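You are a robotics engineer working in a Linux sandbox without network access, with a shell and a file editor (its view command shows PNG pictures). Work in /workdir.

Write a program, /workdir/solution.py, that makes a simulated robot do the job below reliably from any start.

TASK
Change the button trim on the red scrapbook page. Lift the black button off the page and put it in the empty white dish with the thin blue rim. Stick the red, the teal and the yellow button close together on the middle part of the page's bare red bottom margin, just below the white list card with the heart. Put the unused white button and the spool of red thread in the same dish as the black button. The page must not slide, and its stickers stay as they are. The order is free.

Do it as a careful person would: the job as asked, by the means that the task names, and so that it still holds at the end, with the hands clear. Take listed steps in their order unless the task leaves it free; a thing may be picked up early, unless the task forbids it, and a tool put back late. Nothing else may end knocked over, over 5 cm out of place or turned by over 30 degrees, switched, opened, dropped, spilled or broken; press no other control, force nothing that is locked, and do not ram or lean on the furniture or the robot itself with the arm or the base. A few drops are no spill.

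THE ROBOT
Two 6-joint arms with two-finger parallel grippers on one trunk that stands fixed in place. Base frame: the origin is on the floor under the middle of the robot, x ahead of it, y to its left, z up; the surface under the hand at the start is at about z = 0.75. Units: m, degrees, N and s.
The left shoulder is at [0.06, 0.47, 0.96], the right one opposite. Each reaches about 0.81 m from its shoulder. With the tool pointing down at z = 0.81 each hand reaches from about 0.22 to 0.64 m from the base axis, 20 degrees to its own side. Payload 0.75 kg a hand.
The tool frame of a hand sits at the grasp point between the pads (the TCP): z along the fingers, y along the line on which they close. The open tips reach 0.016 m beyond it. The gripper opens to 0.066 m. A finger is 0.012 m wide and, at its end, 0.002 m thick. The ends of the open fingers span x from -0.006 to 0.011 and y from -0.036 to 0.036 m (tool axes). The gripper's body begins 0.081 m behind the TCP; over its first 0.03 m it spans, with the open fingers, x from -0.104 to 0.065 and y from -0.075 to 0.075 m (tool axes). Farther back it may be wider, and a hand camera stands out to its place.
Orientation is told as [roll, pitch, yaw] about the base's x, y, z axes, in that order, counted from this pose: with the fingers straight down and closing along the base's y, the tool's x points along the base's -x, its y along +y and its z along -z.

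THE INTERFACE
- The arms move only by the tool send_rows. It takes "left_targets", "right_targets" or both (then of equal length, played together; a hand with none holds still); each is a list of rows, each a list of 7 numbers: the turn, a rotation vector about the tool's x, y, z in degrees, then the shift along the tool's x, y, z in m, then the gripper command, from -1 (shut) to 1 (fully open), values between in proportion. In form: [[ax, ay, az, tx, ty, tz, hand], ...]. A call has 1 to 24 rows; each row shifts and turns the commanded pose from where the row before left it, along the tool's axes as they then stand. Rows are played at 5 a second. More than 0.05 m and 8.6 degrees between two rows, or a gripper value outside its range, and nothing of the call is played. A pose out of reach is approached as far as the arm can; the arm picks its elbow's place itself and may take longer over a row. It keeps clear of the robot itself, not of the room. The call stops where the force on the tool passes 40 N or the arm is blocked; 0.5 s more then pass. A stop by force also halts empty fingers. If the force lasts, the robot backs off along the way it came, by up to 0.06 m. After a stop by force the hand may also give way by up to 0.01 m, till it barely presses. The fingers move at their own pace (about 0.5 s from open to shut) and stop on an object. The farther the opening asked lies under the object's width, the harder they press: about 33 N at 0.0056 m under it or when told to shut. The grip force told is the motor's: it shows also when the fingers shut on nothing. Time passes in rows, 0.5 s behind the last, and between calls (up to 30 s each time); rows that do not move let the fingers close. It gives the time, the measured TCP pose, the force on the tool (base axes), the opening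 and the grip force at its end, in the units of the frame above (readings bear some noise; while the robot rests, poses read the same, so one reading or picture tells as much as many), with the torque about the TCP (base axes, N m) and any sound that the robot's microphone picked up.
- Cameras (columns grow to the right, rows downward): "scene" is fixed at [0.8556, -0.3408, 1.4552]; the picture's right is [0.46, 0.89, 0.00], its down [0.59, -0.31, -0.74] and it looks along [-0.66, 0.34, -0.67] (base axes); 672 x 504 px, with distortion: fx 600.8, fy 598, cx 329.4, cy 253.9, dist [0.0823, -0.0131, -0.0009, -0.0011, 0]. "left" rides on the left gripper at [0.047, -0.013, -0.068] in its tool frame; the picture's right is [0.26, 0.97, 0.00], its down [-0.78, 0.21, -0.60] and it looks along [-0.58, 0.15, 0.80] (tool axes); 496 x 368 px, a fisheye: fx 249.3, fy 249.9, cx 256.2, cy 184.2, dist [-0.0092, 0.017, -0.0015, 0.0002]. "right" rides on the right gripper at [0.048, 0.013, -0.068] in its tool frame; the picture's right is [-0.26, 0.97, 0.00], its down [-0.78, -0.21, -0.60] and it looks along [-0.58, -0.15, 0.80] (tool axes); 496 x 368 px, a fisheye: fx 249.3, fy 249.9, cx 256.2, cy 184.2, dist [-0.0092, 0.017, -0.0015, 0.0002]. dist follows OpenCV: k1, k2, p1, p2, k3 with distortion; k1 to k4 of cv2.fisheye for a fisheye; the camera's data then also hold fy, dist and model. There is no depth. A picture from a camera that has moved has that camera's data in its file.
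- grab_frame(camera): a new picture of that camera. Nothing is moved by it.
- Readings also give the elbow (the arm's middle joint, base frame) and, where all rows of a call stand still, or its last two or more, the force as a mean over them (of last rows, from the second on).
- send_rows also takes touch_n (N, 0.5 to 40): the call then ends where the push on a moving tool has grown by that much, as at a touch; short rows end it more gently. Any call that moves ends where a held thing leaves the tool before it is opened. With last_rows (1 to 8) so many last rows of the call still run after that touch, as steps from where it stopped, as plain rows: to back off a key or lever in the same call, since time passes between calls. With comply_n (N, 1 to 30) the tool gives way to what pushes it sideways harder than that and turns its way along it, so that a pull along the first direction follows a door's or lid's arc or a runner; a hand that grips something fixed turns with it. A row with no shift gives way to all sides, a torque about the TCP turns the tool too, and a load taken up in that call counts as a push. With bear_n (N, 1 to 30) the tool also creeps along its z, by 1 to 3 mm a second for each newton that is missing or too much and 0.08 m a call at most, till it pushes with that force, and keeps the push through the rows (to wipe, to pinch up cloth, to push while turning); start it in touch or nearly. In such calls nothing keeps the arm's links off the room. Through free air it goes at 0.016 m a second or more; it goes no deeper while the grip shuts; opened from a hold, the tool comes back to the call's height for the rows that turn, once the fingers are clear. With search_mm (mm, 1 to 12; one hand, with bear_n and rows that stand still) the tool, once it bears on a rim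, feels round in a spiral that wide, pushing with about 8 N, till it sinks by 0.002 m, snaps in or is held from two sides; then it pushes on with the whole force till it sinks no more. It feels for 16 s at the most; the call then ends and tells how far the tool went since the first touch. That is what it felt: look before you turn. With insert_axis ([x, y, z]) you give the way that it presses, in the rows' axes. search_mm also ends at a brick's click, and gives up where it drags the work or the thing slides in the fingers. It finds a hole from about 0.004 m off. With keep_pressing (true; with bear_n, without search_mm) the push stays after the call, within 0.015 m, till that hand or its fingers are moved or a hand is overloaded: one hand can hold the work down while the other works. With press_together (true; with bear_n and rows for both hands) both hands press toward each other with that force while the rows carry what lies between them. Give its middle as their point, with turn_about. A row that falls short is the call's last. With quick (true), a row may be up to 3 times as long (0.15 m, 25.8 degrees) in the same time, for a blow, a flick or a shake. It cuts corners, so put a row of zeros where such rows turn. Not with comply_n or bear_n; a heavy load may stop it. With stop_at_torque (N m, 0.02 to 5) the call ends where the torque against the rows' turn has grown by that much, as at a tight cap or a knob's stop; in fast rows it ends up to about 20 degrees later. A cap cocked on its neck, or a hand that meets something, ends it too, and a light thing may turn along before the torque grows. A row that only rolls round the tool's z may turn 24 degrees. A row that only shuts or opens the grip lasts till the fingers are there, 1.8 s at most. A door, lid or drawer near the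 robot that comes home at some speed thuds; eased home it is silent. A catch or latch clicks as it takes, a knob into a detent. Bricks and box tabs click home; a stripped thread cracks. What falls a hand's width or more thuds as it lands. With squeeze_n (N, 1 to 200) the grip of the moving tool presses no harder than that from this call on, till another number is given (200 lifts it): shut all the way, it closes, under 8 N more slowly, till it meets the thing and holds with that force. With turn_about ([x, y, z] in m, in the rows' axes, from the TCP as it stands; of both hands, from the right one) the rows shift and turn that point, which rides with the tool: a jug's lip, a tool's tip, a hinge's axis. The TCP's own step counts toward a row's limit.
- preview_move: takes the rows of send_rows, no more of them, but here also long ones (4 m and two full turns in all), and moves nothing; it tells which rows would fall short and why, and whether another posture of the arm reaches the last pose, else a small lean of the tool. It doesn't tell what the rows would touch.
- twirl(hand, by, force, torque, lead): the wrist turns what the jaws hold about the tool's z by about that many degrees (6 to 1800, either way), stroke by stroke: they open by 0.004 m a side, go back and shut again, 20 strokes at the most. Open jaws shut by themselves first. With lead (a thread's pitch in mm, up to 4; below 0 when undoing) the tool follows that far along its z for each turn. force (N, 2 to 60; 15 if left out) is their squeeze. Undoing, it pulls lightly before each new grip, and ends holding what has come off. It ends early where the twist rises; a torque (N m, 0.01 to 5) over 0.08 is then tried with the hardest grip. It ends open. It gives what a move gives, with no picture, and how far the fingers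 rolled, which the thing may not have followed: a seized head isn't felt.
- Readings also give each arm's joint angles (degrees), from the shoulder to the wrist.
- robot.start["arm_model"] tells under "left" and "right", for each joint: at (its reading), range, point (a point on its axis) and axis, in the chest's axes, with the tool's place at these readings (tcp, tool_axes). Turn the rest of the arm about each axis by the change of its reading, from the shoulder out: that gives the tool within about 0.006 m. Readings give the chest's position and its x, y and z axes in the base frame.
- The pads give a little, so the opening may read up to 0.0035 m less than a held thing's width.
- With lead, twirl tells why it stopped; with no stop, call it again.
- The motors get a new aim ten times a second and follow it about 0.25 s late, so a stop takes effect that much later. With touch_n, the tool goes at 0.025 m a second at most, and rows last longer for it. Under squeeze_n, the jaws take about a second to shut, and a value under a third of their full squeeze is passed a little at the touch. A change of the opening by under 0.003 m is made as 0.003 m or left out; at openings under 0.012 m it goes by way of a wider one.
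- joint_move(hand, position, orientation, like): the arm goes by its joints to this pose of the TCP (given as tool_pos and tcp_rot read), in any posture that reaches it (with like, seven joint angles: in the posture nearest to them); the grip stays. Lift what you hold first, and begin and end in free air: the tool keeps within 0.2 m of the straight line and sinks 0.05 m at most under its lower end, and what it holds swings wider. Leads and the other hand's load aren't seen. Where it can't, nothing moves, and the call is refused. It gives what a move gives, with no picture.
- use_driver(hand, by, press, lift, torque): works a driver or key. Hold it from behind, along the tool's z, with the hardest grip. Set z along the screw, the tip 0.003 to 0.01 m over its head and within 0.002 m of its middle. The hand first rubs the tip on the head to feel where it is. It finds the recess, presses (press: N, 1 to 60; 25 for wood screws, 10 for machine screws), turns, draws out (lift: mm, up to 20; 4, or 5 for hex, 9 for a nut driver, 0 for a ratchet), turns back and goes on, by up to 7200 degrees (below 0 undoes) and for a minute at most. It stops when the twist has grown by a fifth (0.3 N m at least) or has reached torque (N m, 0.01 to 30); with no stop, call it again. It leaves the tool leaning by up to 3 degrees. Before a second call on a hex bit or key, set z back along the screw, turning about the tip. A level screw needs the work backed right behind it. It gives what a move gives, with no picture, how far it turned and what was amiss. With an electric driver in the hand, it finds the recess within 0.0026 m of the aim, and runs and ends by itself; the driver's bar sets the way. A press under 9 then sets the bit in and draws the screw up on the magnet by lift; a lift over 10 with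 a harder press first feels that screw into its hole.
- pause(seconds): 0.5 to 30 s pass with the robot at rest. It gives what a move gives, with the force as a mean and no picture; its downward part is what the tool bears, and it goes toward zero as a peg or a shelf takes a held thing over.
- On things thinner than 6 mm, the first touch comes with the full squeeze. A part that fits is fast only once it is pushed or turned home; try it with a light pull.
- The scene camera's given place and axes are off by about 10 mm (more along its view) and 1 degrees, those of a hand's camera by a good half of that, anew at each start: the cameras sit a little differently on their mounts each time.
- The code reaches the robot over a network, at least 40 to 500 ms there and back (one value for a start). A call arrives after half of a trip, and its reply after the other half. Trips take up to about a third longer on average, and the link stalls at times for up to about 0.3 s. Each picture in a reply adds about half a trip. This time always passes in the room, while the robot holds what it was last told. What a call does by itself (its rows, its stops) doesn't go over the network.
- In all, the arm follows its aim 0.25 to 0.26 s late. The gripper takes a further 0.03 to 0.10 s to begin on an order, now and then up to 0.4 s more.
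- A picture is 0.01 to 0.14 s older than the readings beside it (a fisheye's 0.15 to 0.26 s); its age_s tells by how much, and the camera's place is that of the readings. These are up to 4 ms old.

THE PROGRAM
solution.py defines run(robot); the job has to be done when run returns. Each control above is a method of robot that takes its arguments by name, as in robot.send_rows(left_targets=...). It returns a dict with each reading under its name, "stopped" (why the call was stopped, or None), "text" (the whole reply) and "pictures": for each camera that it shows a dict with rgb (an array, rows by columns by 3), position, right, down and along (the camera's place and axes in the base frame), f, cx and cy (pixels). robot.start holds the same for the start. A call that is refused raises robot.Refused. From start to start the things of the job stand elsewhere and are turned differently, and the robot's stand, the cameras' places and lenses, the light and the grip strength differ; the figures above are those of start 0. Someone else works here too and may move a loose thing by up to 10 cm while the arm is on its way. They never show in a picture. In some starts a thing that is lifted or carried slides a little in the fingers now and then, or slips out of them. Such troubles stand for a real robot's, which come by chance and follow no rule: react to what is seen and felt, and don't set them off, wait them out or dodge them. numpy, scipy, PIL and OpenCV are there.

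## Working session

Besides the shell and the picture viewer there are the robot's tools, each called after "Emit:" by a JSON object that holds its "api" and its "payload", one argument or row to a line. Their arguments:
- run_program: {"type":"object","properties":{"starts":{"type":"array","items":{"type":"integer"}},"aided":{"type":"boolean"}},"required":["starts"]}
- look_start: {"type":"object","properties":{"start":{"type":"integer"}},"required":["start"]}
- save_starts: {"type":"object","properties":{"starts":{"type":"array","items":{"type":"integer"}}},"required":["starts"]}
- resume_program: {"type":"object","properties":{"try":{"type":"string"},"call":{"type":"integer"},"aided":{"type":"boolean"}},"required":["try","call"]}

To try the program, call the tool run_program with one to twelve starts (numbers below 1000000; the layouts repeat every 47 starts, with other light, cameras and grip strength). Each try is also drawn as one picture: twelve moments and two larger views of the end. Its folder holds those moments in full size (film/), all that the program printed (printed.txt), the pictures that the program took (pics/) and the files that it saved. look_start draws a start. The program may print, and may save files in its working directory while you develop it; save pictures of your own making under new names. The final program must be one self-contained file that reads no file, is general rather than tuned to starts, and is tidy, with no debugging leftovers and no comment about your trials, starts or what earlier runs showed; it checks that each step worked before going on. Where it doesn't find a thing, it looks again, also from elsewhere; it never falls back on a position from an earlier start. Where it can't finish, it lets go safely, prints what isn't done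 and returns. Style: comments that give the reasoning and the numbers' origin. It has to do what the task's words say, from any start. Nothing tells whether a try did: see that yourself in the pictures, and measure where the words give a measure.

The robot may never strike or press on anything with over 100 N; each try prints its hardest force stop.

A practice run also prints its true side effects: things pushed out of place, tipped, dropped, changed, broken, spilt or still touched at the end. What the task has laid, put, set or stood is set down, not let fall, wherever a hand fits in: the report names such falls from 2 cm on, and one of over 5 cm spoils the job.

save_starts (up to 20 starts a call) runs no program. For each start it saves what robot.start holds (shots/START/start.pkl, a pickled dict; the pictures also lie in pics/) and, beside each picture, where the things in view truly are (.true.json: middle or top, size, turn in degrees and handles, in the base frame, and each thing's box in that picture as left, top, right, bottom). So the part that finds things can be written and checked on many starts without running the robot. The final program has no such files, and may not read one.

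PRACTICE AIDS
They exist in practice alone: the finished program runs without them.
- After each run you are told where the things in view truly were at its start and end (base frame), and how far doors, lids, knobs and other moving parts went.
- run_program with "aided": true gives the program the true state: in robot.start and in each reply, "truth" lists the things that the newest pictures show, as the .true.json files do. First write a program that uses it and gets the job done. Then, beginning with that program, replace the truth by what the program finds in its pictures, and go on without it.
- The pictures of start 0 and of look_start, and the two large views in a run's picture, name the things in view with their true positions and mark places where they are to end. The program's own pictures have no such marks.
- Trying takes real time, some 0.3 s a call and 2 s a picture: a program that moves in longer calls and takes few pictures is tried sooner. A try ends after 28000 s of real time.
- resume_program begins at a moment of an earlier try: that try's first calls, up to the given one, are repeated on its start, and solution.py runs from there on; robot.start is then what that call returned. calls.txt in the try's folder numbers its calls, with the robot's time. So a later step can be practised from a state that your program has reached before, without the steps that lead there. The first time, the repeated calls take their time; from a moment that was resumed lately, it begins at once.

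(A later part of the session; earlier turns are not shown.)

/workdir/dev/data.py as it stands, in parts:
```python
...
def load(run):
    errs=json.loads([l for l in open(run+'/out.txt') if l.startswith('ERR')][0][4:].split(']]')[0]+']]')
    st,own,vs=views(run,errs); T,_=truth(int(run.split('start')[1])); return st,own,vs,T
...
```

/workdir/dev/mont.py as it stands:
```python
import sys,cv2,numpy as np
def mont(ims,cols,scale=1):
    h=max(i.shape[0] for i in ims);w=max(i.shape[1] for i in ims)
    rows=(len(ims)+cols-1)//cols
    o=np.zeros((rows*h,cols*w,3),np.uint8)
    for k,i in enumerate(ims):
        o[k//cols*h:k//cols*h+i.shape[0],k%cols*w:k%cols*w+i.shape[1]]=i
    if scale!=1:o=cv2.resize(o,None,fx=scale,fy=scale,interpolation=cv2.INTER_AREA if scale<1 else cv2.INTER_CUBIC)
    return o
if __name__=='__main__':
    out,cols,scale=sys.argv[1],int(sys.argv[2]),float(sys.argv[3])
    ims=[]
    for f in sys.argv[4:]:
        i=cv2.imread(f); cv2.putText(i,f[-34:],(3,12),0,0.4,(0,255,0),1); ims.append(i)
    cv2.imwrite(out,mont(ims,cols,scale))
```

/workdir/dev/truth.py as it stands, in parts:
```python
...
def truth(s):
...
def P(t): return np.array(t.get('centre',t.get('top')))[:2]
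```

```bash
cd /workdir && cat dev/exp3.py dev/dbg.py; cat dev/exp2.py
```

```text
import json
def tr(robot):
    T={}
    for t in robot.start['truth']:
        n=t['name']
        if n=='self-adhesive button':
            d=round(t['size'][0]*1000); k={25:'red',28:'yellow',30:'white'}.get(d) or ('black' if t['foot_top_z'][0]>0.751 else 'teal')
        elif n in('bead dish','thread spool'): k=n.split()[1]
        else: continue
        T[k]=Thing(k,t['size'][0],t['size'][2]); T[k].xy=np.array(t['centre'][:2]); T[k].floor=t['foot_top_z'][0]
    return T
def rep(a,tag,goal):
    print('%-8s'%tag,'tip',np.round((a.tip-goal)*1e3,1),'lag',a.command-a.q,'q',a.q.round(),'gap',a.gap)
def go(a,tip,axes,things,cruise=0.82,**k):
    for i in range(3):
        try: return a.follow(route(a,a.joints(tip,axes),things,cruise,**k))
        except Halt as h: print(h)
def setup(robot):
    arms={h:Arm(robot,h) for h in('left','right')}; sc=SceneCamera(robot.start['pictures']['scene']); cal=Calibration([*arms.values(),sc])
    def park(a,things=()): go(a,np.array([0.3,0.42*a.outward,1.0]),leaning(-70*a.outward,10),things,0.87)
    for a in arms.values(): park(a)
    v=View(robot.grab_frame(camera='scene')['pictures']['scene'],sc); page=Page([v]); cal.add(v,page); allv=[v]
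    m=page.world((0,-0.1))
    for a in sorted(arms.values(),key=lambda a:-apart(m,a.chain.shoulder)):
        vs=[a.look()]; b=bearing(m-a.chain.shoulder[:2]); o=a.outward
        for back,side,z,off,tilt in[(0.22,-0.05,1.0,30,20),(0.12,0.1,0.93,50,25),(0.08,0.08,0.85,20,32),(0.08,-0.03,0.85,45,32),(0.12,-0.08,0.92,20,30)]:
            while True:
                p=at(m-back*unit(b)+side*o*unit(b+90),z); R=leaning(b-o*off,tilt)
                if a.joints(p,R)[2]>45: break
                back+=0.01; tilt=min(tilt+1,42)
            go(a,p,R,[],0.85); rep(a,'cal',p); vs.append(a.look())
        cal.fingers[a]=find_fingers(vs)
        for v in vs: v.place(); v.valid=v.usable_pixels(); cal.add(v,page)
        park(a); allv+=vs
    cal.solve(); print('ERR',json.dumps([o.errors.round(3).tolist() for o in cal.owners]),len(cal.pairs),[cal.links(a) for a in arms.values()])
    page=Page(allv); print('page',page.refine(allv),page.middle,page.yaw)
    return arms,page,park,sc
def touch(a,xy,R,things,tag,z=TABLE):
    go(a,at(xy,z+0.03),R,things); rep(a,tag,at(xy,z+0.03))
    a.follow([a.joints(at(xy,z+0.01),R)],step=0.008); rep(a,tag,at(xy,z+0.01))
    a.follow([a.q+a.lift_step(z-0.006-a.tip[2])],step=0.005); rep(a,'TOUCH '+tag,at(xy,TABLE))
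    a.play([a.command+a.lift_step(0.045)],step=0.015)
def run(robot):
    T=tr(robot); arms,page,park,sc=setup(robot)
    for h,a in arms.items():
        for k,t in T.items():
            if h!=min(arms,key=lambda h:apart(t.xy,arms[h].chain.shoulder)): continue
            things=[x for x in T.values() if x is not t]; a.opening=2*t.radius+0.009 if k!='dish' else 0.03; a.opening=min(a.opening,0.066)
            s=best_stance(a,at(t.xy,t.floor+0.002+0.015*(k=='spool')),a.opening,things); R=leaning(s.heading,s.tilt); print(k,h,s)
            for dz in(0.1,0.035):
                p=at(t.xy,t.floor+dz+(0.03 if k=='spool' else 0.01 if k=='dish' else 0)); go(a,p,R,list(T.values())); rep(a,k,p); a.look()
            if k in('red','white'): touch(a,t.xy-0.035*unit(s.heading),R,list(T.values()),k)
            if k=='dish':
                a.opening=0.012
                for r,z in((0,0.758),): touch(a,t.xy+r*unit(s.heading),R,list(T.values()),'dish%d'%(r*1000),z)
        a.opening=0.066; park(a,list(T.values()))


# ---- development wrapper
import pickle as _pk, sys as _sys
np.set_printoptions(precision=2,suppress=True,linewidth=220)
class _Rec:
    def __init__(s,r): s._r=r; s.start=r.start; s.Refused=r.Refused; s.log=[]
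    def __getattr__(s,n):
        def f(**k):
            rep=getattr(s._r,n)(**k); s.log.append((n,k,rep)); return rep
        return f
_run=run
def run(robot):
    rec=_Rec(robot); out=_sys.stdout; _sys.stdout=open('out.txt','w')
    try: _run(rec)
    finally:
        _sys.stdout.close(); _sys.stdout=out; _pk.dump((robot.start,rec.log),open('log.pkl','wb'))
_sift=cv2.SIFT_create()
def feat(v,B):
    g=Grid(B,0.12,0.0004); im,ok=g.picture(v,0.751); k,d=_sift.detectAndCompute(im.mean(2).astype(np.uint8),cv2.erode(ok.astype(np.uint8),np.ones((21,21)))); return np.array([p.pt[::-1] for p in k])*0.4-120,d
def moved(v0,v1,B):
    a,b=feat(v0,B),feat(v1,B); M=np.array([(m.queryIdx,m.trainIdx) for m,n in cv2.BFMatcher().knnMatch(a[1],b[1],k=2) if m.distance<0.7*n.distance])
    A,inl=cv2.estimateAffinePartial2D(a[0][M[:,0]],b[0][M[:,1]],ransacReprojThreshold=1.0); return A[:,2]
def hover(a,xy,R,z):
    a.sweep(a.joints(at(a.tip,max(0.84,a.tip[2])),a.pose()[1])) if a.tip[2]<0.81 else None
    a.sweep(a.joints(at(xy,0.84),R),rests=0); a.sweep(a.joints(at(xy,z),R),step=0.012,rests=2)
def down(a,xy,R,z,tag):
    a.shift_joints(a.joints(at(xy,z+0.012),R)-a.q,step=0.006); rep(a,tag,at(xy,z))
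    for h in (0.008,0.005,0.003):
        a.nudge(at(xy,z+min(h,a.tip[2]-z))); rep(a,tag,at(xy,z))
    for i in range(5):
        if a.tip[2]<z+0.0006: break
        a.nudge(at(xy,max(z,a.tip[2]-0.001))); rep(a,tag,at(xy,z))
def pick(a,xy,R,r,z,tag):
    a.opening=2*r+0.009; hover(a,xy,R,z+0.03); xy=ring(a.look(),xy,r,z+0.003); down(a,xy,R,z,tag); v0=a.look()
    a.opening=0; a.play([],rests=1,squeeze_n=20); a.play([],rests=2); rep(a,'shut',at(xy,z)); v1=a.look()
    a.raise_command(0.045,step=0.015); rep(a,'lifted',at(xy,z)); v2=a.look()
    return xy,v0,v1,v2
def place(a,xy,R,r,z,press,tag):
    hover(a,xy,R,z+0.03); down(a,xy,R,z,tag); v0=a.look(); tot=0
    for i in range(press): a.raise_command(-0.002,rests=1); rep(a,'press',at(xy,z))
    if press>2: a.play([],rests=8); rep(a,'held',at(xy,z))
    v1=a.look(); a.raise_command(0.002*press+0.012,step=0.01); rep(a,'unload',at(xy,z)); v2=a.look()
    a.opening=2*r+0.006; a.play([],rests=1); rep(a,'open',at(xy,z)); v3=a.look(); a.raise_command(0.035,step=0.015); rep(a,'lifted',at(xy,z)); v4=a.look()
    print('page',[moved(v0,v,xy) for v in (v1,v2,v3,v4)])
def push(a,xy,R,r,z,tag):
    # one open finger shoves the button sideways by shutting
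    a.opening=0.06; side=R[:2,1]; c=xy+side*(0.03-r-0.004); hover(a,c,R,z+0.03); v0=a.look(); b0=ring(v0,xy,r,z+0.003,0.008); c=b0+side*(0.03-r-0.004); down(a,c,R,z,tag); v0=a.look()
    a.opening=0.044; a.play([],rests=4); v1=a.look(); a.opening=0.06; a.play([],rests=2); a.raise_command(0.045,step=0.015)
    print('PUSH',tag,'button',(ring(v1,xy,r,z+0.003,0.008)-ring(v0,xy,r,z+0.003,0.008))*1e3,'page',moved(v0,v1,xy))
def run(robot):
    arms,page,B,park=setup(robot); a=arms['left']; 
    R=leaning(-3,37); hover(a,B[0],R,0.785); xy=ring(a.look(),np.array(B[0][:2]),0.0115,0.756); off=xy-B[0][:2]
    push(a,xy,R,0.0115,0.7545,'black'); xy=ring(a.look(),xy,0.0115,0.756); off=xy-B[0][:2]
    xy,v0,v1,v2=pick(a,xy,R,0.0115,0.754,'black'); print('page',moved(v0,v1,xy),moved(v0,v2,xy))
    place(a,np.array([0.46,0.09]),R,0.0115,0.753,1,'black')
    m=np.array([0.518,0.004])+off; R=leaning(-80,32)
    pick(a,np.array(B[2][:2])+off,R,0.0115,0.7522,'teal'); place(a,m+[0,-0.03],R,0.0115,0.753,1,'teal')
    pick(a,np.array(B[3][:2])+off,R,0.014,0.7522,'yellow'); place(a,m+[0,0.03],R,0.014,0.753,5,'yellow')
    push(a,m+[0,-0.03],R,0.0115,0.753,'teal'); push(a,m+[0,0.03],R,0.014,0.753,'yellow')
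    a.sweep(a.joints(at(m,0.86),R)); a.look()
```

View /workdir/start0/pics/000_scene.png

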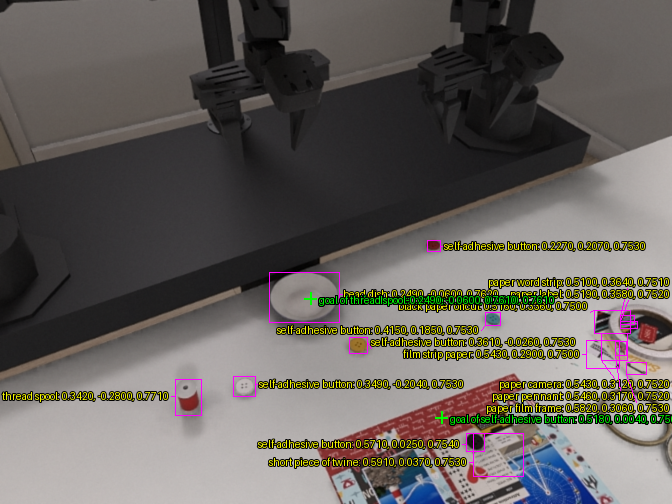

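```bash
cd /workdir && ls; ls tries 2>/dev/null | tail -30; cat dev/replay.py dev/data.py dev/truth.py dev/tdet.py dev/tnear.py; python3 - <<'E'
import json
d=json.load(open('shots/0/pics/000_scene.true.json')) if False else None
import glob
print(glob.glob('shots/0/*'), glob.glob('shots/0/pics/*'))
E
```

```text
dev
pics
runs
shots
solution.py
src
start0
import sys,pickle,re; sys.path.insert(0,'dev')
import glob
exec(''.join(open(f).read()+'\n' for f in sorted(glob.glob('src/*.py'))))
np.set_printoptions(precision=2,suppress=True,linewidth=200)
def views(run,errs=None):
    st,log=pickle.load(open(run+'/log.pkl','rb'))
    class R: start=st
    own={h:Arm(R,h) for h in('left','right')}; own['scene']=SceneCamera(st['pictures']['scene']); out=[]
    if errs is not None:
        for o,e in zip(own.values(),errs): o.errors=np.array(e)
    for i,(n,k,rep) in enumerate(log):
        if 'left_tool_pos' in rep: own['left'].read(rep); own['right'].read(rep)
        if n=='grab_frame':
            c=k['camera']; a=own[c]; v=View(rep['pictures'][c],a,*(() if c=='scene' else (a.q.copy(),a.gap))); v.name=c; v.call=i+1; out.append(v)
    return st,own,out
exec(open('/workdir/dev/replay.py').read())
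from truth import *
import json
def load(run):
    errs=json.loads([l for l in open(run+'/out.txt') if l.startswith('ERR')][0][4:].split(']]')[0]+']]')
    st,own,vs=views(run,errs); T,_=truth(int(run.split('start')[1])); return st,own,vs,T
RUNS=['runs/008_start2']+['runs/009_start%d'%s for s in(5,13,19,24,29)]
import json,glob,pickle,numpy as np
def truth(s):
    T={}; other=[]
    seen=[]
    for c in('scene','left','right'):
        for t in json.load(open(f'/workdir/shots/{s}/pics/000_{c}.true.json'))['things']:
            p=t.get('centre',t.get('top'))
            if (t['name'],p) in seen: continue
            seen.append((t['name'],p)); n=t['name']
            if n=='self-adhesive button':
                d=round(t['size'][0]*1000); k={25:'red',28:'yellow',30:'white'}.get(d) or ('black' if t['foot_top_z'][0]>0.751 else 'teal'); T[k]=t
            elif n=='bead dish': T['dish']=t
            elif n=='thread spool': T['spool']=t
            elif n=='page bottom margin': T['margin']=t
            elif n=='scrapbook page': T['page']=t
            else: other.append(t)
    return T,other
def P(t): return np.array(t.get('centre',t.get('top')))[:2]
exec(open('dev/data.py').read())
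import time
def things(): return dict(black=Button('black',0.023,(0,0),True),red=Button('red',0.025,(0.98,0.08)),teal=Button('teal',0.023,(-0.49,0.05)),yellow=Button('yellow',0.028,(0.25,-0.89)),white=Button('white',0.030,(0,0)),spool=Spool('spool',0.028,0.043),dish=Dish('dish',0.11,0.024))
if __name__=='__main__':
  for run in RUNS[int(sys.argv[1])::2]:
    st,own,vs,T=load(run); page=Page(vs[:13]); page.refine(vs[:13]); t=time.time(); print(run)
    for sub,tag in((vs[:13],'all'),(vs[:1],'scene')):
        row='  %5s'%tag
        for k,th in things().items():
            xy,sc=th.locate(sub,(0.45,0),np.array([0.28,0.45]),page); ok=apart(xy,P(T[k]))<0.015
            xy2,s2=th.locate(sub,(0.45,0),np.array([0.28,0.45]),page,[xy,P(T['spool'])])
            row+=' %s %s%.2f/%.2f%s'%(k,'' if ok else 'BAD%s'%xy,sc,s2,(page.local(xy2)*1e3).round() if s2>0.3 else '')
        print(row,'%.0fs'%(time.time()-t))
__name__='x'
exec(open('dev/tdet.py').read())
for run in RUNS:
    st,own,vs,T=load(run); page=Page(vs[:13]); page.refine(vs[:13]); row=run[-7:]
    for k,th in things().items():
        if k=='black': th.floor=0.7516
        near=sorted([v for v in vs[13:] if apart(v.owner.pose(v.q)[0],P(T[k]))<0.016],key=lambda v:-v.position[2])[:2]; row+=' | '+k[0]; cs=[]
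        for v in near:
            xy,sc=th.locate([v],P(T[k]),0.12,page); _,s2=th.locate([v],P(T[k]),0.12,page,[xy]); cs.append(th.centre(v,xy,th.top)); row+=' %.2f/%.2f%s'%(sc,s2,'' if apart(xy,P(T[k]))<0.012 else '!')
        row+=' %.1f'%(apart(cs[0],cs[-1])*1e3) if cs else ''
    print(row)
['shots/0/start.pkl', 'shots/0/pics'] ['shots/0/pics/000_scene.png', 'shots/0/pics/000_left.json', 'shots/0/pics/000_left.png', 'shots/0/pics/000_scene.json', 'shots/0/pics/000_scene.true.json', 'shots/0/pics/000_right.true.json', 'shots/0/pics/000_right.png', 'shots/0/pics/000_left.true.json', 'shots/0/pics/000_right.json']
```

```bash
cd /workdir && ls runs; ls runs/009_start5 runs/009_start5/pics; cat runs/009_start5/out.txt | cut -c1-200 | head -80
```

```text
003_start19
004_start0
005_start0
005_start17
006_start0
007_start0
008_start2
009_start13
009_start19
009_start24
009_start29
009_start5
runs/009_start5:
calls.txt
film
film.png
log.pkl
out.txt
pics
printed.txt
solution.py

runs/009_start5/pics:
000_left.json
000_left.png
000_right.json
000_right.png
000_scene.json
000_scene.png
007_scene.json
007_scene.png
008_right.json
008_right.png
011_right.json
011_right.png
013_right.json
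013_right.png
016_right.json
016_right.png
018_right.json
018_right.png
021_right.json
021_right.png
024_left.json
024_left.png
026_left.json
026_left.png
029_left.json
029_left.png
031_left.json
031_left.png
034_left.json
034_left.png
036_left.json
036_left.png
041_left.json
041_left.png
043_left.json
043_left.png
046_left.json
046_left.png
048_left.json
048_left.png
056_left.json
056_left.png
058_left.json
058_left.png
066_left.json
066_left.png
068_left.json
068_left.png
072_right.json
072_right.png
075_right.json
075_right.png
077_right.json
077_right.png
079_right.json
079_right.png
087_right.json
087_right.png
089_right.json
089_right.png
cal      tip [-2.6  3.5  3.7] lag [ 0.22 -0.71 -0.52  0.08 -0.02  0.13] q [ 46.  49.  46.  10.  73. 151.] gap 0.0661
cal      tip [-1.8  1.  -1. ] lag [-0.06 -0.64 -0.71 -0.36 -0.19 -0.01] q [ 22.  38.  47.  36.  72. 100.] gap 0.0661
cal      tip [ 2.1 -0.1  2.1] lag [ 0.19 -0.57 -0.14 -0.32 -0.33 -0.01] q [ 30.  30.  48.  31.  42. 129.] gap 0.0661
cal      tip [-1.   1.  -2.4] lag [ 0.09 -0.28 -0.07  0.11  0.2  -0.35] q [ 37.  30.  50.  42.  51. 106.] gap 0.0661
cal      tip [  1.   -2.  -10.4] lag [ 0.17  0.54 -0.3  -0.14 -0.15  0.2 ] q [ 48.  36.  46.  11.  49. 159.] gap 0.0661
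cal      tip [-0.5  0.7 -0.4] lag [-0.35 -0.61 -0.39  0.07 -0.3  -0.59] q [ -35.   67.   75.  -10.   65. -149.] gap 0.0661
cal      tip [ 0.2 -2.  -1.8] lag [ 0.06 -0.1   0.16  0.13 -0.08  0.1 ] q [ -14.   41.   49.  -26.   74. -105.] gap 0.0661
cal      tip [1.1 1.8 1. ] lag [-0.3  -0.17  0.28  0.34 -0.67 -0.31] q [ -20.   37.   58.  -24.   44. -133.] gap 0.0661
cal      tip [-2.8 -1.5  1.8] lag [-0.1  -0.58 -0.2  -0.06 -0.18  0.43] q [ -28.   34.   52.  -30.   54. -116.] gap 0.0661
cal      tip [ 0.2  1.7 -3. ] lag [-0.06  1.48 -0.11 -0.07 -0.02 -0.34] q [ -38.   51.   69.  -10.   43. -159.] gap 0.0661
ERR [[0.57, -0.038, -0.07, -0.934, -0.675, -1.892, -5.911, -1.766, 6.153, 0.359, 0.365, 0.056], [0.397, -0.179, -0.248, -1.027, -2.017, 1.634, 2.467, -1.784, -5.33, 0.218, 0.031, 0.071], [8.039, 0.559
page 0.8824709401140165 [0.75 0.08] 265.5121086736813
black left Stance(cost=np.float64(4.537119003802369), heading=np.float64(-37.44003858220819), tilt=38)
black    tip [-2.9 -3.1 -0.1] lag [-0.06 -0.74 -1.02  0.17  0.14 -0.12] q [ -29.   25.   37.   -8.   41. -164.] gap 0.0318
black    tip [-1.5 -0.9 -1.8] lag [ 0.21 -0.8  -1.54  0.35  0.56 -0.4 ] q [ -28.   19.   39.  -11.   33. -160.] gap 0.0318
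dish left Stance(cost=np.float64(0.04448906759044249), heading=np.float64(-100.63869310707355), tilt=32)
dish     tip [ 2.4 -0.1 -4.4] lag [-0.18  1.47  0.46 -0.7   0.05  0.63] q [ -47.   53.   85.  -36.   46. -100.] gap 0.029
dish     tip [-1.4  1.  -0.6] lag [-0.16 -0.97 -0.78 -0.19 -0.17 -0.19] q [-47.  46.  89. -45.  37. -88.] gap 0.029
dish0    tip [ 0.3 -1.  -1. ] lag [ 0.01 -0.73 -0.41 -0.85 -0.12  0.62] q [-47.  45.  88. -45.  37. -88.] gap 0.0119
dish0    tip [-1.7 -0.6 -0.6] lag [ 0.24 -0.68  0.25 -0.74 -0.16  0.46] q [-47.  43.  89. -49.  35. -84.] gap 0.0119
TOUCH dish0 tip [-3.   1.9  9. ] lag [ 0.14 -1.44  0.27 -0.49 -0.11  0.42] q [-47.  42.  89. -49.  35. -84.] gap 0.0119
red left Stance(cost=np.float64(0.08873792767868255), heading=np.float64(-102.42982219963585), tilt=32)
red      tip [-0.3 -3.2  5.3] lag [ 0.49  0.97  0.51 -0.12  0.21  0.58] q [-36.  66. 109. -45.  44. -78.] gap 0.0339
red      tip [ 1.2  1.  -4.3] lag [-0.   -0.63  0.04 -0.39 -0.2   0.  ] q [-36.  55. 111. -56.  36. -63.] gap 0.0339
red      tip [ 0.4  3.3 -0.3] lag [-0.04 -0.6   0.1  -0.59 -0.2   0.26] q [-30.  57. 114. -55.  38. -58.] gap 0.0339
red      tip [ 1.8 -2.4  1.6] lag [-0.12 -0.73  0.19 -0.43 -0.44  0.42] q [-31.  53. 113. -61.  36. -53.] gap 0.0339
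TOUCH red tip [-2.3 -0.1  1.2] lag [-0.07 -1.83  0.19 -0.03 -0.2   0.07] q [-31.  52. 113. -61.  36. -52.] gap 0.0336
teal left Stance(cost=0.06226757369614513, heading=np.float64(-80.67541182053887), tilt=32)
teal     tip [ -5.    0.9 -10.8] lag [ 0.32 -0.68  0.06 -0.27 -0.23  0.42] q [-22.  55.  93. -40.  45. -91.] gap 0.0311
teal     tip [-0.6 -0.8 -1.8] lag [ 0.14 -0.49 -0.22  0.09 -0.32  0.03] q [-21.  48.  95. -50.  37. -78.] gap 0.0311
yellow right Stance(cost=np.float64(0.029793657173905506), heading=np.float64(75.26468469366208), tilt=32)
yellow   tip [-0.7  6.3 10. ] lag [ 0.07 -0.43 -0.22 -0.   -0.1   0.02] q [ 37.  35.  52.  27.  50. 128.] gap 0.0371
yellow   tip [-1.7  0.4  2.2] lag [-0.23 -0.8  -0.52 -0.26 -0.28 -0.08] q [ 37.  29.  55.  31.  43. 120.] gap 0.0371
white right Stance(cost=0.04430839002267573, heading=np.float64(83.31486104581005), tilt=32)
white    tip [-1.7  0.4 -9.3] lag [-0.24  1.47  0.52 -0.54 -0.1   0.26] q [28. 52. 87. 41. 45. 97.] gap 0.0399
white    tip [-0.7  0.5 -2.4] lag [-0.09 -0.46 -0.06 -0.5  -0.56  0.12] q [29. 45. 89. 48. 38. 87.] gap 0.0399
white    tip [-0.1 -1.9  0.6] lag [-0.15 -0.76 -0.54 -0.87 -0.32  0.81] q [24. 47. 95. 52. 38. 79.] gap 0.0399
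white    tip [ 0.5 -0.1 -0.7] lag [ 0.16 -0.61 -0.49 -1.15 -0.5   1.05] q [24. 44. 94. 55. 36. 76.] gap 0.0399
TOUCH white tip [-1.6 -0.7  0.6] lag [ 0.05 -1.3  -0.22 -0.98 -0.35  0.72] q [25. 43. 94. 55. 36. 76.] gap 0.0399
spool right Stance(cost=0.04430839002267573, heading=np.float64(96.03794076318468), tilt=32)
spool    tip [ 1.  -2.  -5.4] lag [ 0.04 -0.74 -0.33 -0.37  0.21  0.07] q [40. 61. 94. 38. 46. 99.] gap 0.0371
spool    tip [0.3 2.5 0.3] lag [-0.08 -0.5   0.03 -0.16 -0.37 -0.09] q [40. 53. 97. 48. 39. 86.] gap 0.0371
```

```bash
cd /workdir && python3 - <<'E'
import sys; sys.path.insert(0,'dev')
from truth import *
for s in range(30):
    T,o=truth(s)
    print(s,' '.join('%s(%.2f,%.2f)'%(k[:3],*P(T[k])) for k in ('page','margin','black','red','teal','yellow','white','spool','dish') if k in T), 'yaw',T['page'].get('turn_deg',T['page'].get('turn')) if 'page' in T else '')
T,o=truth(0); print(T['black']); print(T['page']); print(T.get('margin')); print(T['dish']); print(T['spool']); print([(t['name'],t['size']) for t in o])
E
```

```text
0 mar(0.52,0.00) bla(0.57,0.03) red(0.23,0.21) tea(0.41,0.18) yel(0.36,-0.03) whi(0.35,-0.20) spo(0.34,-0.28) dis(0.25,-0.06) yaw 
1 mar(0.52,0.06) bla(0.57,0.07) red(0.37,0.25) tea(0.38,0.15) yel(0.39,0.01) whi(0.39,-0.23) spo(0.33,-0.12) dis(0.29,0.06) yaw 
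2 mar(0.57,0.15) bla(0.62,0.17) red(0.30,0.30) tea(0.42,0.27) yel(0.43,-0.05) whi(0.41,-0.18) spo(0.34,-0.07) dis(0.42,0.15) yaw 
3 mar(0.57,0.05) bla(0.62,0.07) red(0.27,0.16) tea(0.48,0.27) yel(0.43,0.04) whi(0.40,-0.16) spo(0.32,-0.18) dis(0.38,0.16) yaw 
4 mar(0.52,0.00) bla(0.57,0.03) red(0.32,0.19) tea(0.43,0.20) yel(0.41,-0.11) whi(0.40,-0.22) spo(0.34,-0.28) dis(0.34,-0.00) yaw 
5 mar(0.62,0.10) bla(0.67,0.12) red(0.32,0.16) tea(0.46,0.21) yel(0.52,-0.04) whi(0.45,-0.15) spo(0.35,-0.10) dis(0.34,0.05) yaw 
6 mar(0.52,0.10) bla(0.57,0.12) red(0.35,0.35) tea(0.37,0.27) yel(0.42,0.09) whi(0.41,-0.08) spo(0.41,-0.17) dis(0.31,0.00) yaw 
7 mar(0.52,0.01) bla(0.57,0.03) red(0.28,0.16) tea(0.41,0.10) yel(0.41,-0.12) whi(0.37,-0.33) spo(0.29,-0.24) dis(0.26,-0.02) yaw 
8 mar(0.52,0.10) bla(0.57,0.12) red(0.22,0.31) tea(0.29,0.25) yel(0.43,-0.14) whi(0.38,-0.23) spo(0.30,-0.14) dis(0.31,0.08) yaw 
9 mar(0.52,0.10) bla(0.57,0.12) red(0.31,0.24) tea(0.36,0.32) yel(0.39,-0.15) whi(0.40,-0.23) spo(0.26,-0.01) dis(0.29,0.12) yaw 
10 mar(0.52,0.10) bla(0.57,0.12) red(0.23,0.26) tea(0.33,0.26) yel(0.42,-0.03) whi(0.36,-0.14) spo(0.22,-0.09) dis(0.36,0.07) yaw 
11 mar(0.47,0.05) bla(0.52,0.07) red(0.28,0.15) tea(0.33,0.26) yel(0.36,-0.05) whi(0.37,-0.12) spo(0.32,-0.18) dis(0.24,0.04) yaw 
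12 mar(0.52,0.00) bla(0.57,0.03) red(0.22,0.15) tea(0.41,0.21) yel(0.39,-0.17) whi(0.32,-0.24) spo(0.37,-0.11) dis(0.34,0.10) yaw 
13 pag(0.65,0.03) mar(0.52,0.05) bla(0.57,0.07) red(0.22,0.17) tea(0.38,0.14) yel(0.39,-0.07) whi(0.42,-0.19) spo(0.21,-0.13) dis(0.27,0.06) yaw None
14 mar(0.52,0.10) bla(0.57,0.12) red(0.24,0.15) tea(0.40,0.28) yel(0.36,-0.05) whi(0.43,-0.21) spo(0.26,0.01) dis(0.38,0.15) yaw 
15 mar(0.57,0.05) bla(0.62,0.07) red(0.24,0.19) tea(0.33,0.20) yel(0.42,-0.06) whi(0.38,-0.21) spo(0.28,-0.16) dis(0.31,-0.03) yaw 
16 pag(0.65,-0.02) mar(0.52,0.01) bla(0.57,0.03) red(0.34,0.23) tea(0.43,0.16) yel(0.36,-0.12) whi(0.38,-0.20) spo(0.22,-0.17) dis(0.34,-0.01) yaw None
17 pag(0.65,-0.02) mar(0.52,0.01) bla(0.57,0.03) red(0.36,0.20) tea(0.43,0.22) yel(0.42,-0.00) whi(0.41,-0.10) spo(0.22,-0.17) dis(0.29,-0.03) yaw None
18 pag(0.65,0.03) mar(0.52,0.06) bla(0.57,0.07) red(0.25,0.10) tea(0.42,0.26) yel(0.37,-0.07) whi(0.36,-0.20) spo(0.25,-0.03) dis(0.35,0.03) yaw None
19 pag(0.66,-0.26) mar(0.58,-0.15) bla(0.63,-0.17) red(0.43,0.14) tea(0.63,0.06) yel(0.40,-0.10) whi(0.43,-0.17) spo(0.27,-0.02) dis(0.57,-0.02) yaw None
20 mar(0.52,0.10) bla(0.57,0.12) red(0.31,0.27) tea(0.36,0.20) yel(0.43,0.06) whi(0.34,-0.09) spo(0.25,-0.03) dis(0.31,0.08) yaw 
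21 mar(0.52,0.06) bla(0.57,0.07) red(0.35,0.20) tea(0.43,0.28) yel(0.40,-0.01) whi(0.38,-0.12) spo(0.41,-0.17) dis(0.27,0.02) yaw 
22 pag(0.70,0.03) mar(0.57,0.05) bla(0.62,0.07) red(0.31,0.20) tea(0.40,0.14) yel(0.38,-0.05) whi(0.46,-0.19) spo(0.32,-0.13) dis(0.44,0.05) yaw None
23 mar(0.52,0.01) bla(0.57,0.03) red(0.26,0.20) tea(0.31,0.16) yel(0.41,-0.11) whi(0.36,-0.16) spo(0.28,-0.26) dis(0.30,0.00) yaw 
24 mar(0.52,0.00) bla(0.57,0.03) red(0.27,0.26) tea(0.40,0.19) yel(0.35,-0.14) whi(0.39,-0.34) spo(0.32,-0.26) dis(0.28,-0.01) yaw 
25 pag(0.65,-0.02) mar(0.52,0.00) bla(0.57,0.03) red(0.34,0.21) tea(0.38,0.15) yel(0.35,-0.13) whi(0.35,-0.19) spo(0.28,-0.25) dis(0.32,0.04) yaw None
26 pag(0.65,-0.02) mar(0.52,0.00) bla(0.57,0.03) red(0.23,0.21) tea(0.41,0.22) yel(0.34,-0.08) whi(0.40,-0.13) spo(0.27,-0.15) dis(0.30,0.03) yaw None
27 pag(0.65,0.08) mar(0.52,0.10) bla(0.57,0.12) red(0.32,0.25) tea(0.39,0.33) yel(0.40,-0.03) whi(0.39,-0.20) spo(0.25,-0.13) dis(0.28,0.11) yaw None
28 mar(0.52,0.00) bla(0.57,0.03) red(0.29,0.18) tea(0.42,0.15) yel(0.40,-0.12) whi(0.43,-0.18) spo(0.33,-0.20) dis(0.28,-0.01) yaw 
29 mar(0.47,0.06) bla(0.52,0.07) red(0.27,0.21) tea(0.34,0.24) yel(0.37,-0.08) whi(0.35,-0.20) spo(0.20,-0.04) dis(0.23,0.07) yaw 
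{'name': 'self-adhesive button', 'centre': [0.571, 0.025, 0.754], 'size': [0.023, 0.023, 0.005], 'yaw': -70.0, 'tilt': 0, 'foot_top_z': [0.752, 0.757], 'box': [466, 433, 484, 451]}Traceback (most recent call last):
  File "<stdin>", line 6, in <module>
KeyError: 'page'
```

```bash
cd /workdir && python3 dev/mont.py pics/m1.png 4 0.8 runs/009_start5/pics/{041_left,043_left,046_left,048_left,056_left,058_left,072_right,075_right,077_right,079_right,087_right,089_right}.png; ls runs/007_start0/pics | grep png | tr '\n' ' '; cat runs/007_start0/printed.txt | cut -c1-150 | head -90
```

```text
000_left.png 000_right.png 000_scene.png 004_scene.png 006_right.png 009_right.png 011_right.png 013_right.png 016_right.png 020_left.png 023_left.png 025_left.png 027_left.png 030_left.png 037_left.png 042_left.png 048_left.png 050_left.png 054_left.png 058_left.png 067_left.png 070_left.png 072_left.png 087_left.png 089_left.png 091_left.png 093_left.png 096_left.png 104_left.png 113_left.png 116_left.png 118_left.png 131_left.png 133_left.png 135_left.png 137_left.png 139_left.png 144_left.png 152_left.png 155_left.png 157_left.png 170_left.png 177_left.png 179_left.png 181_left.png 184_left.png 188_left.png 196_left.png 198_left.png 205_left.png 211_left.png 213_left.png 218_left.png 
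```

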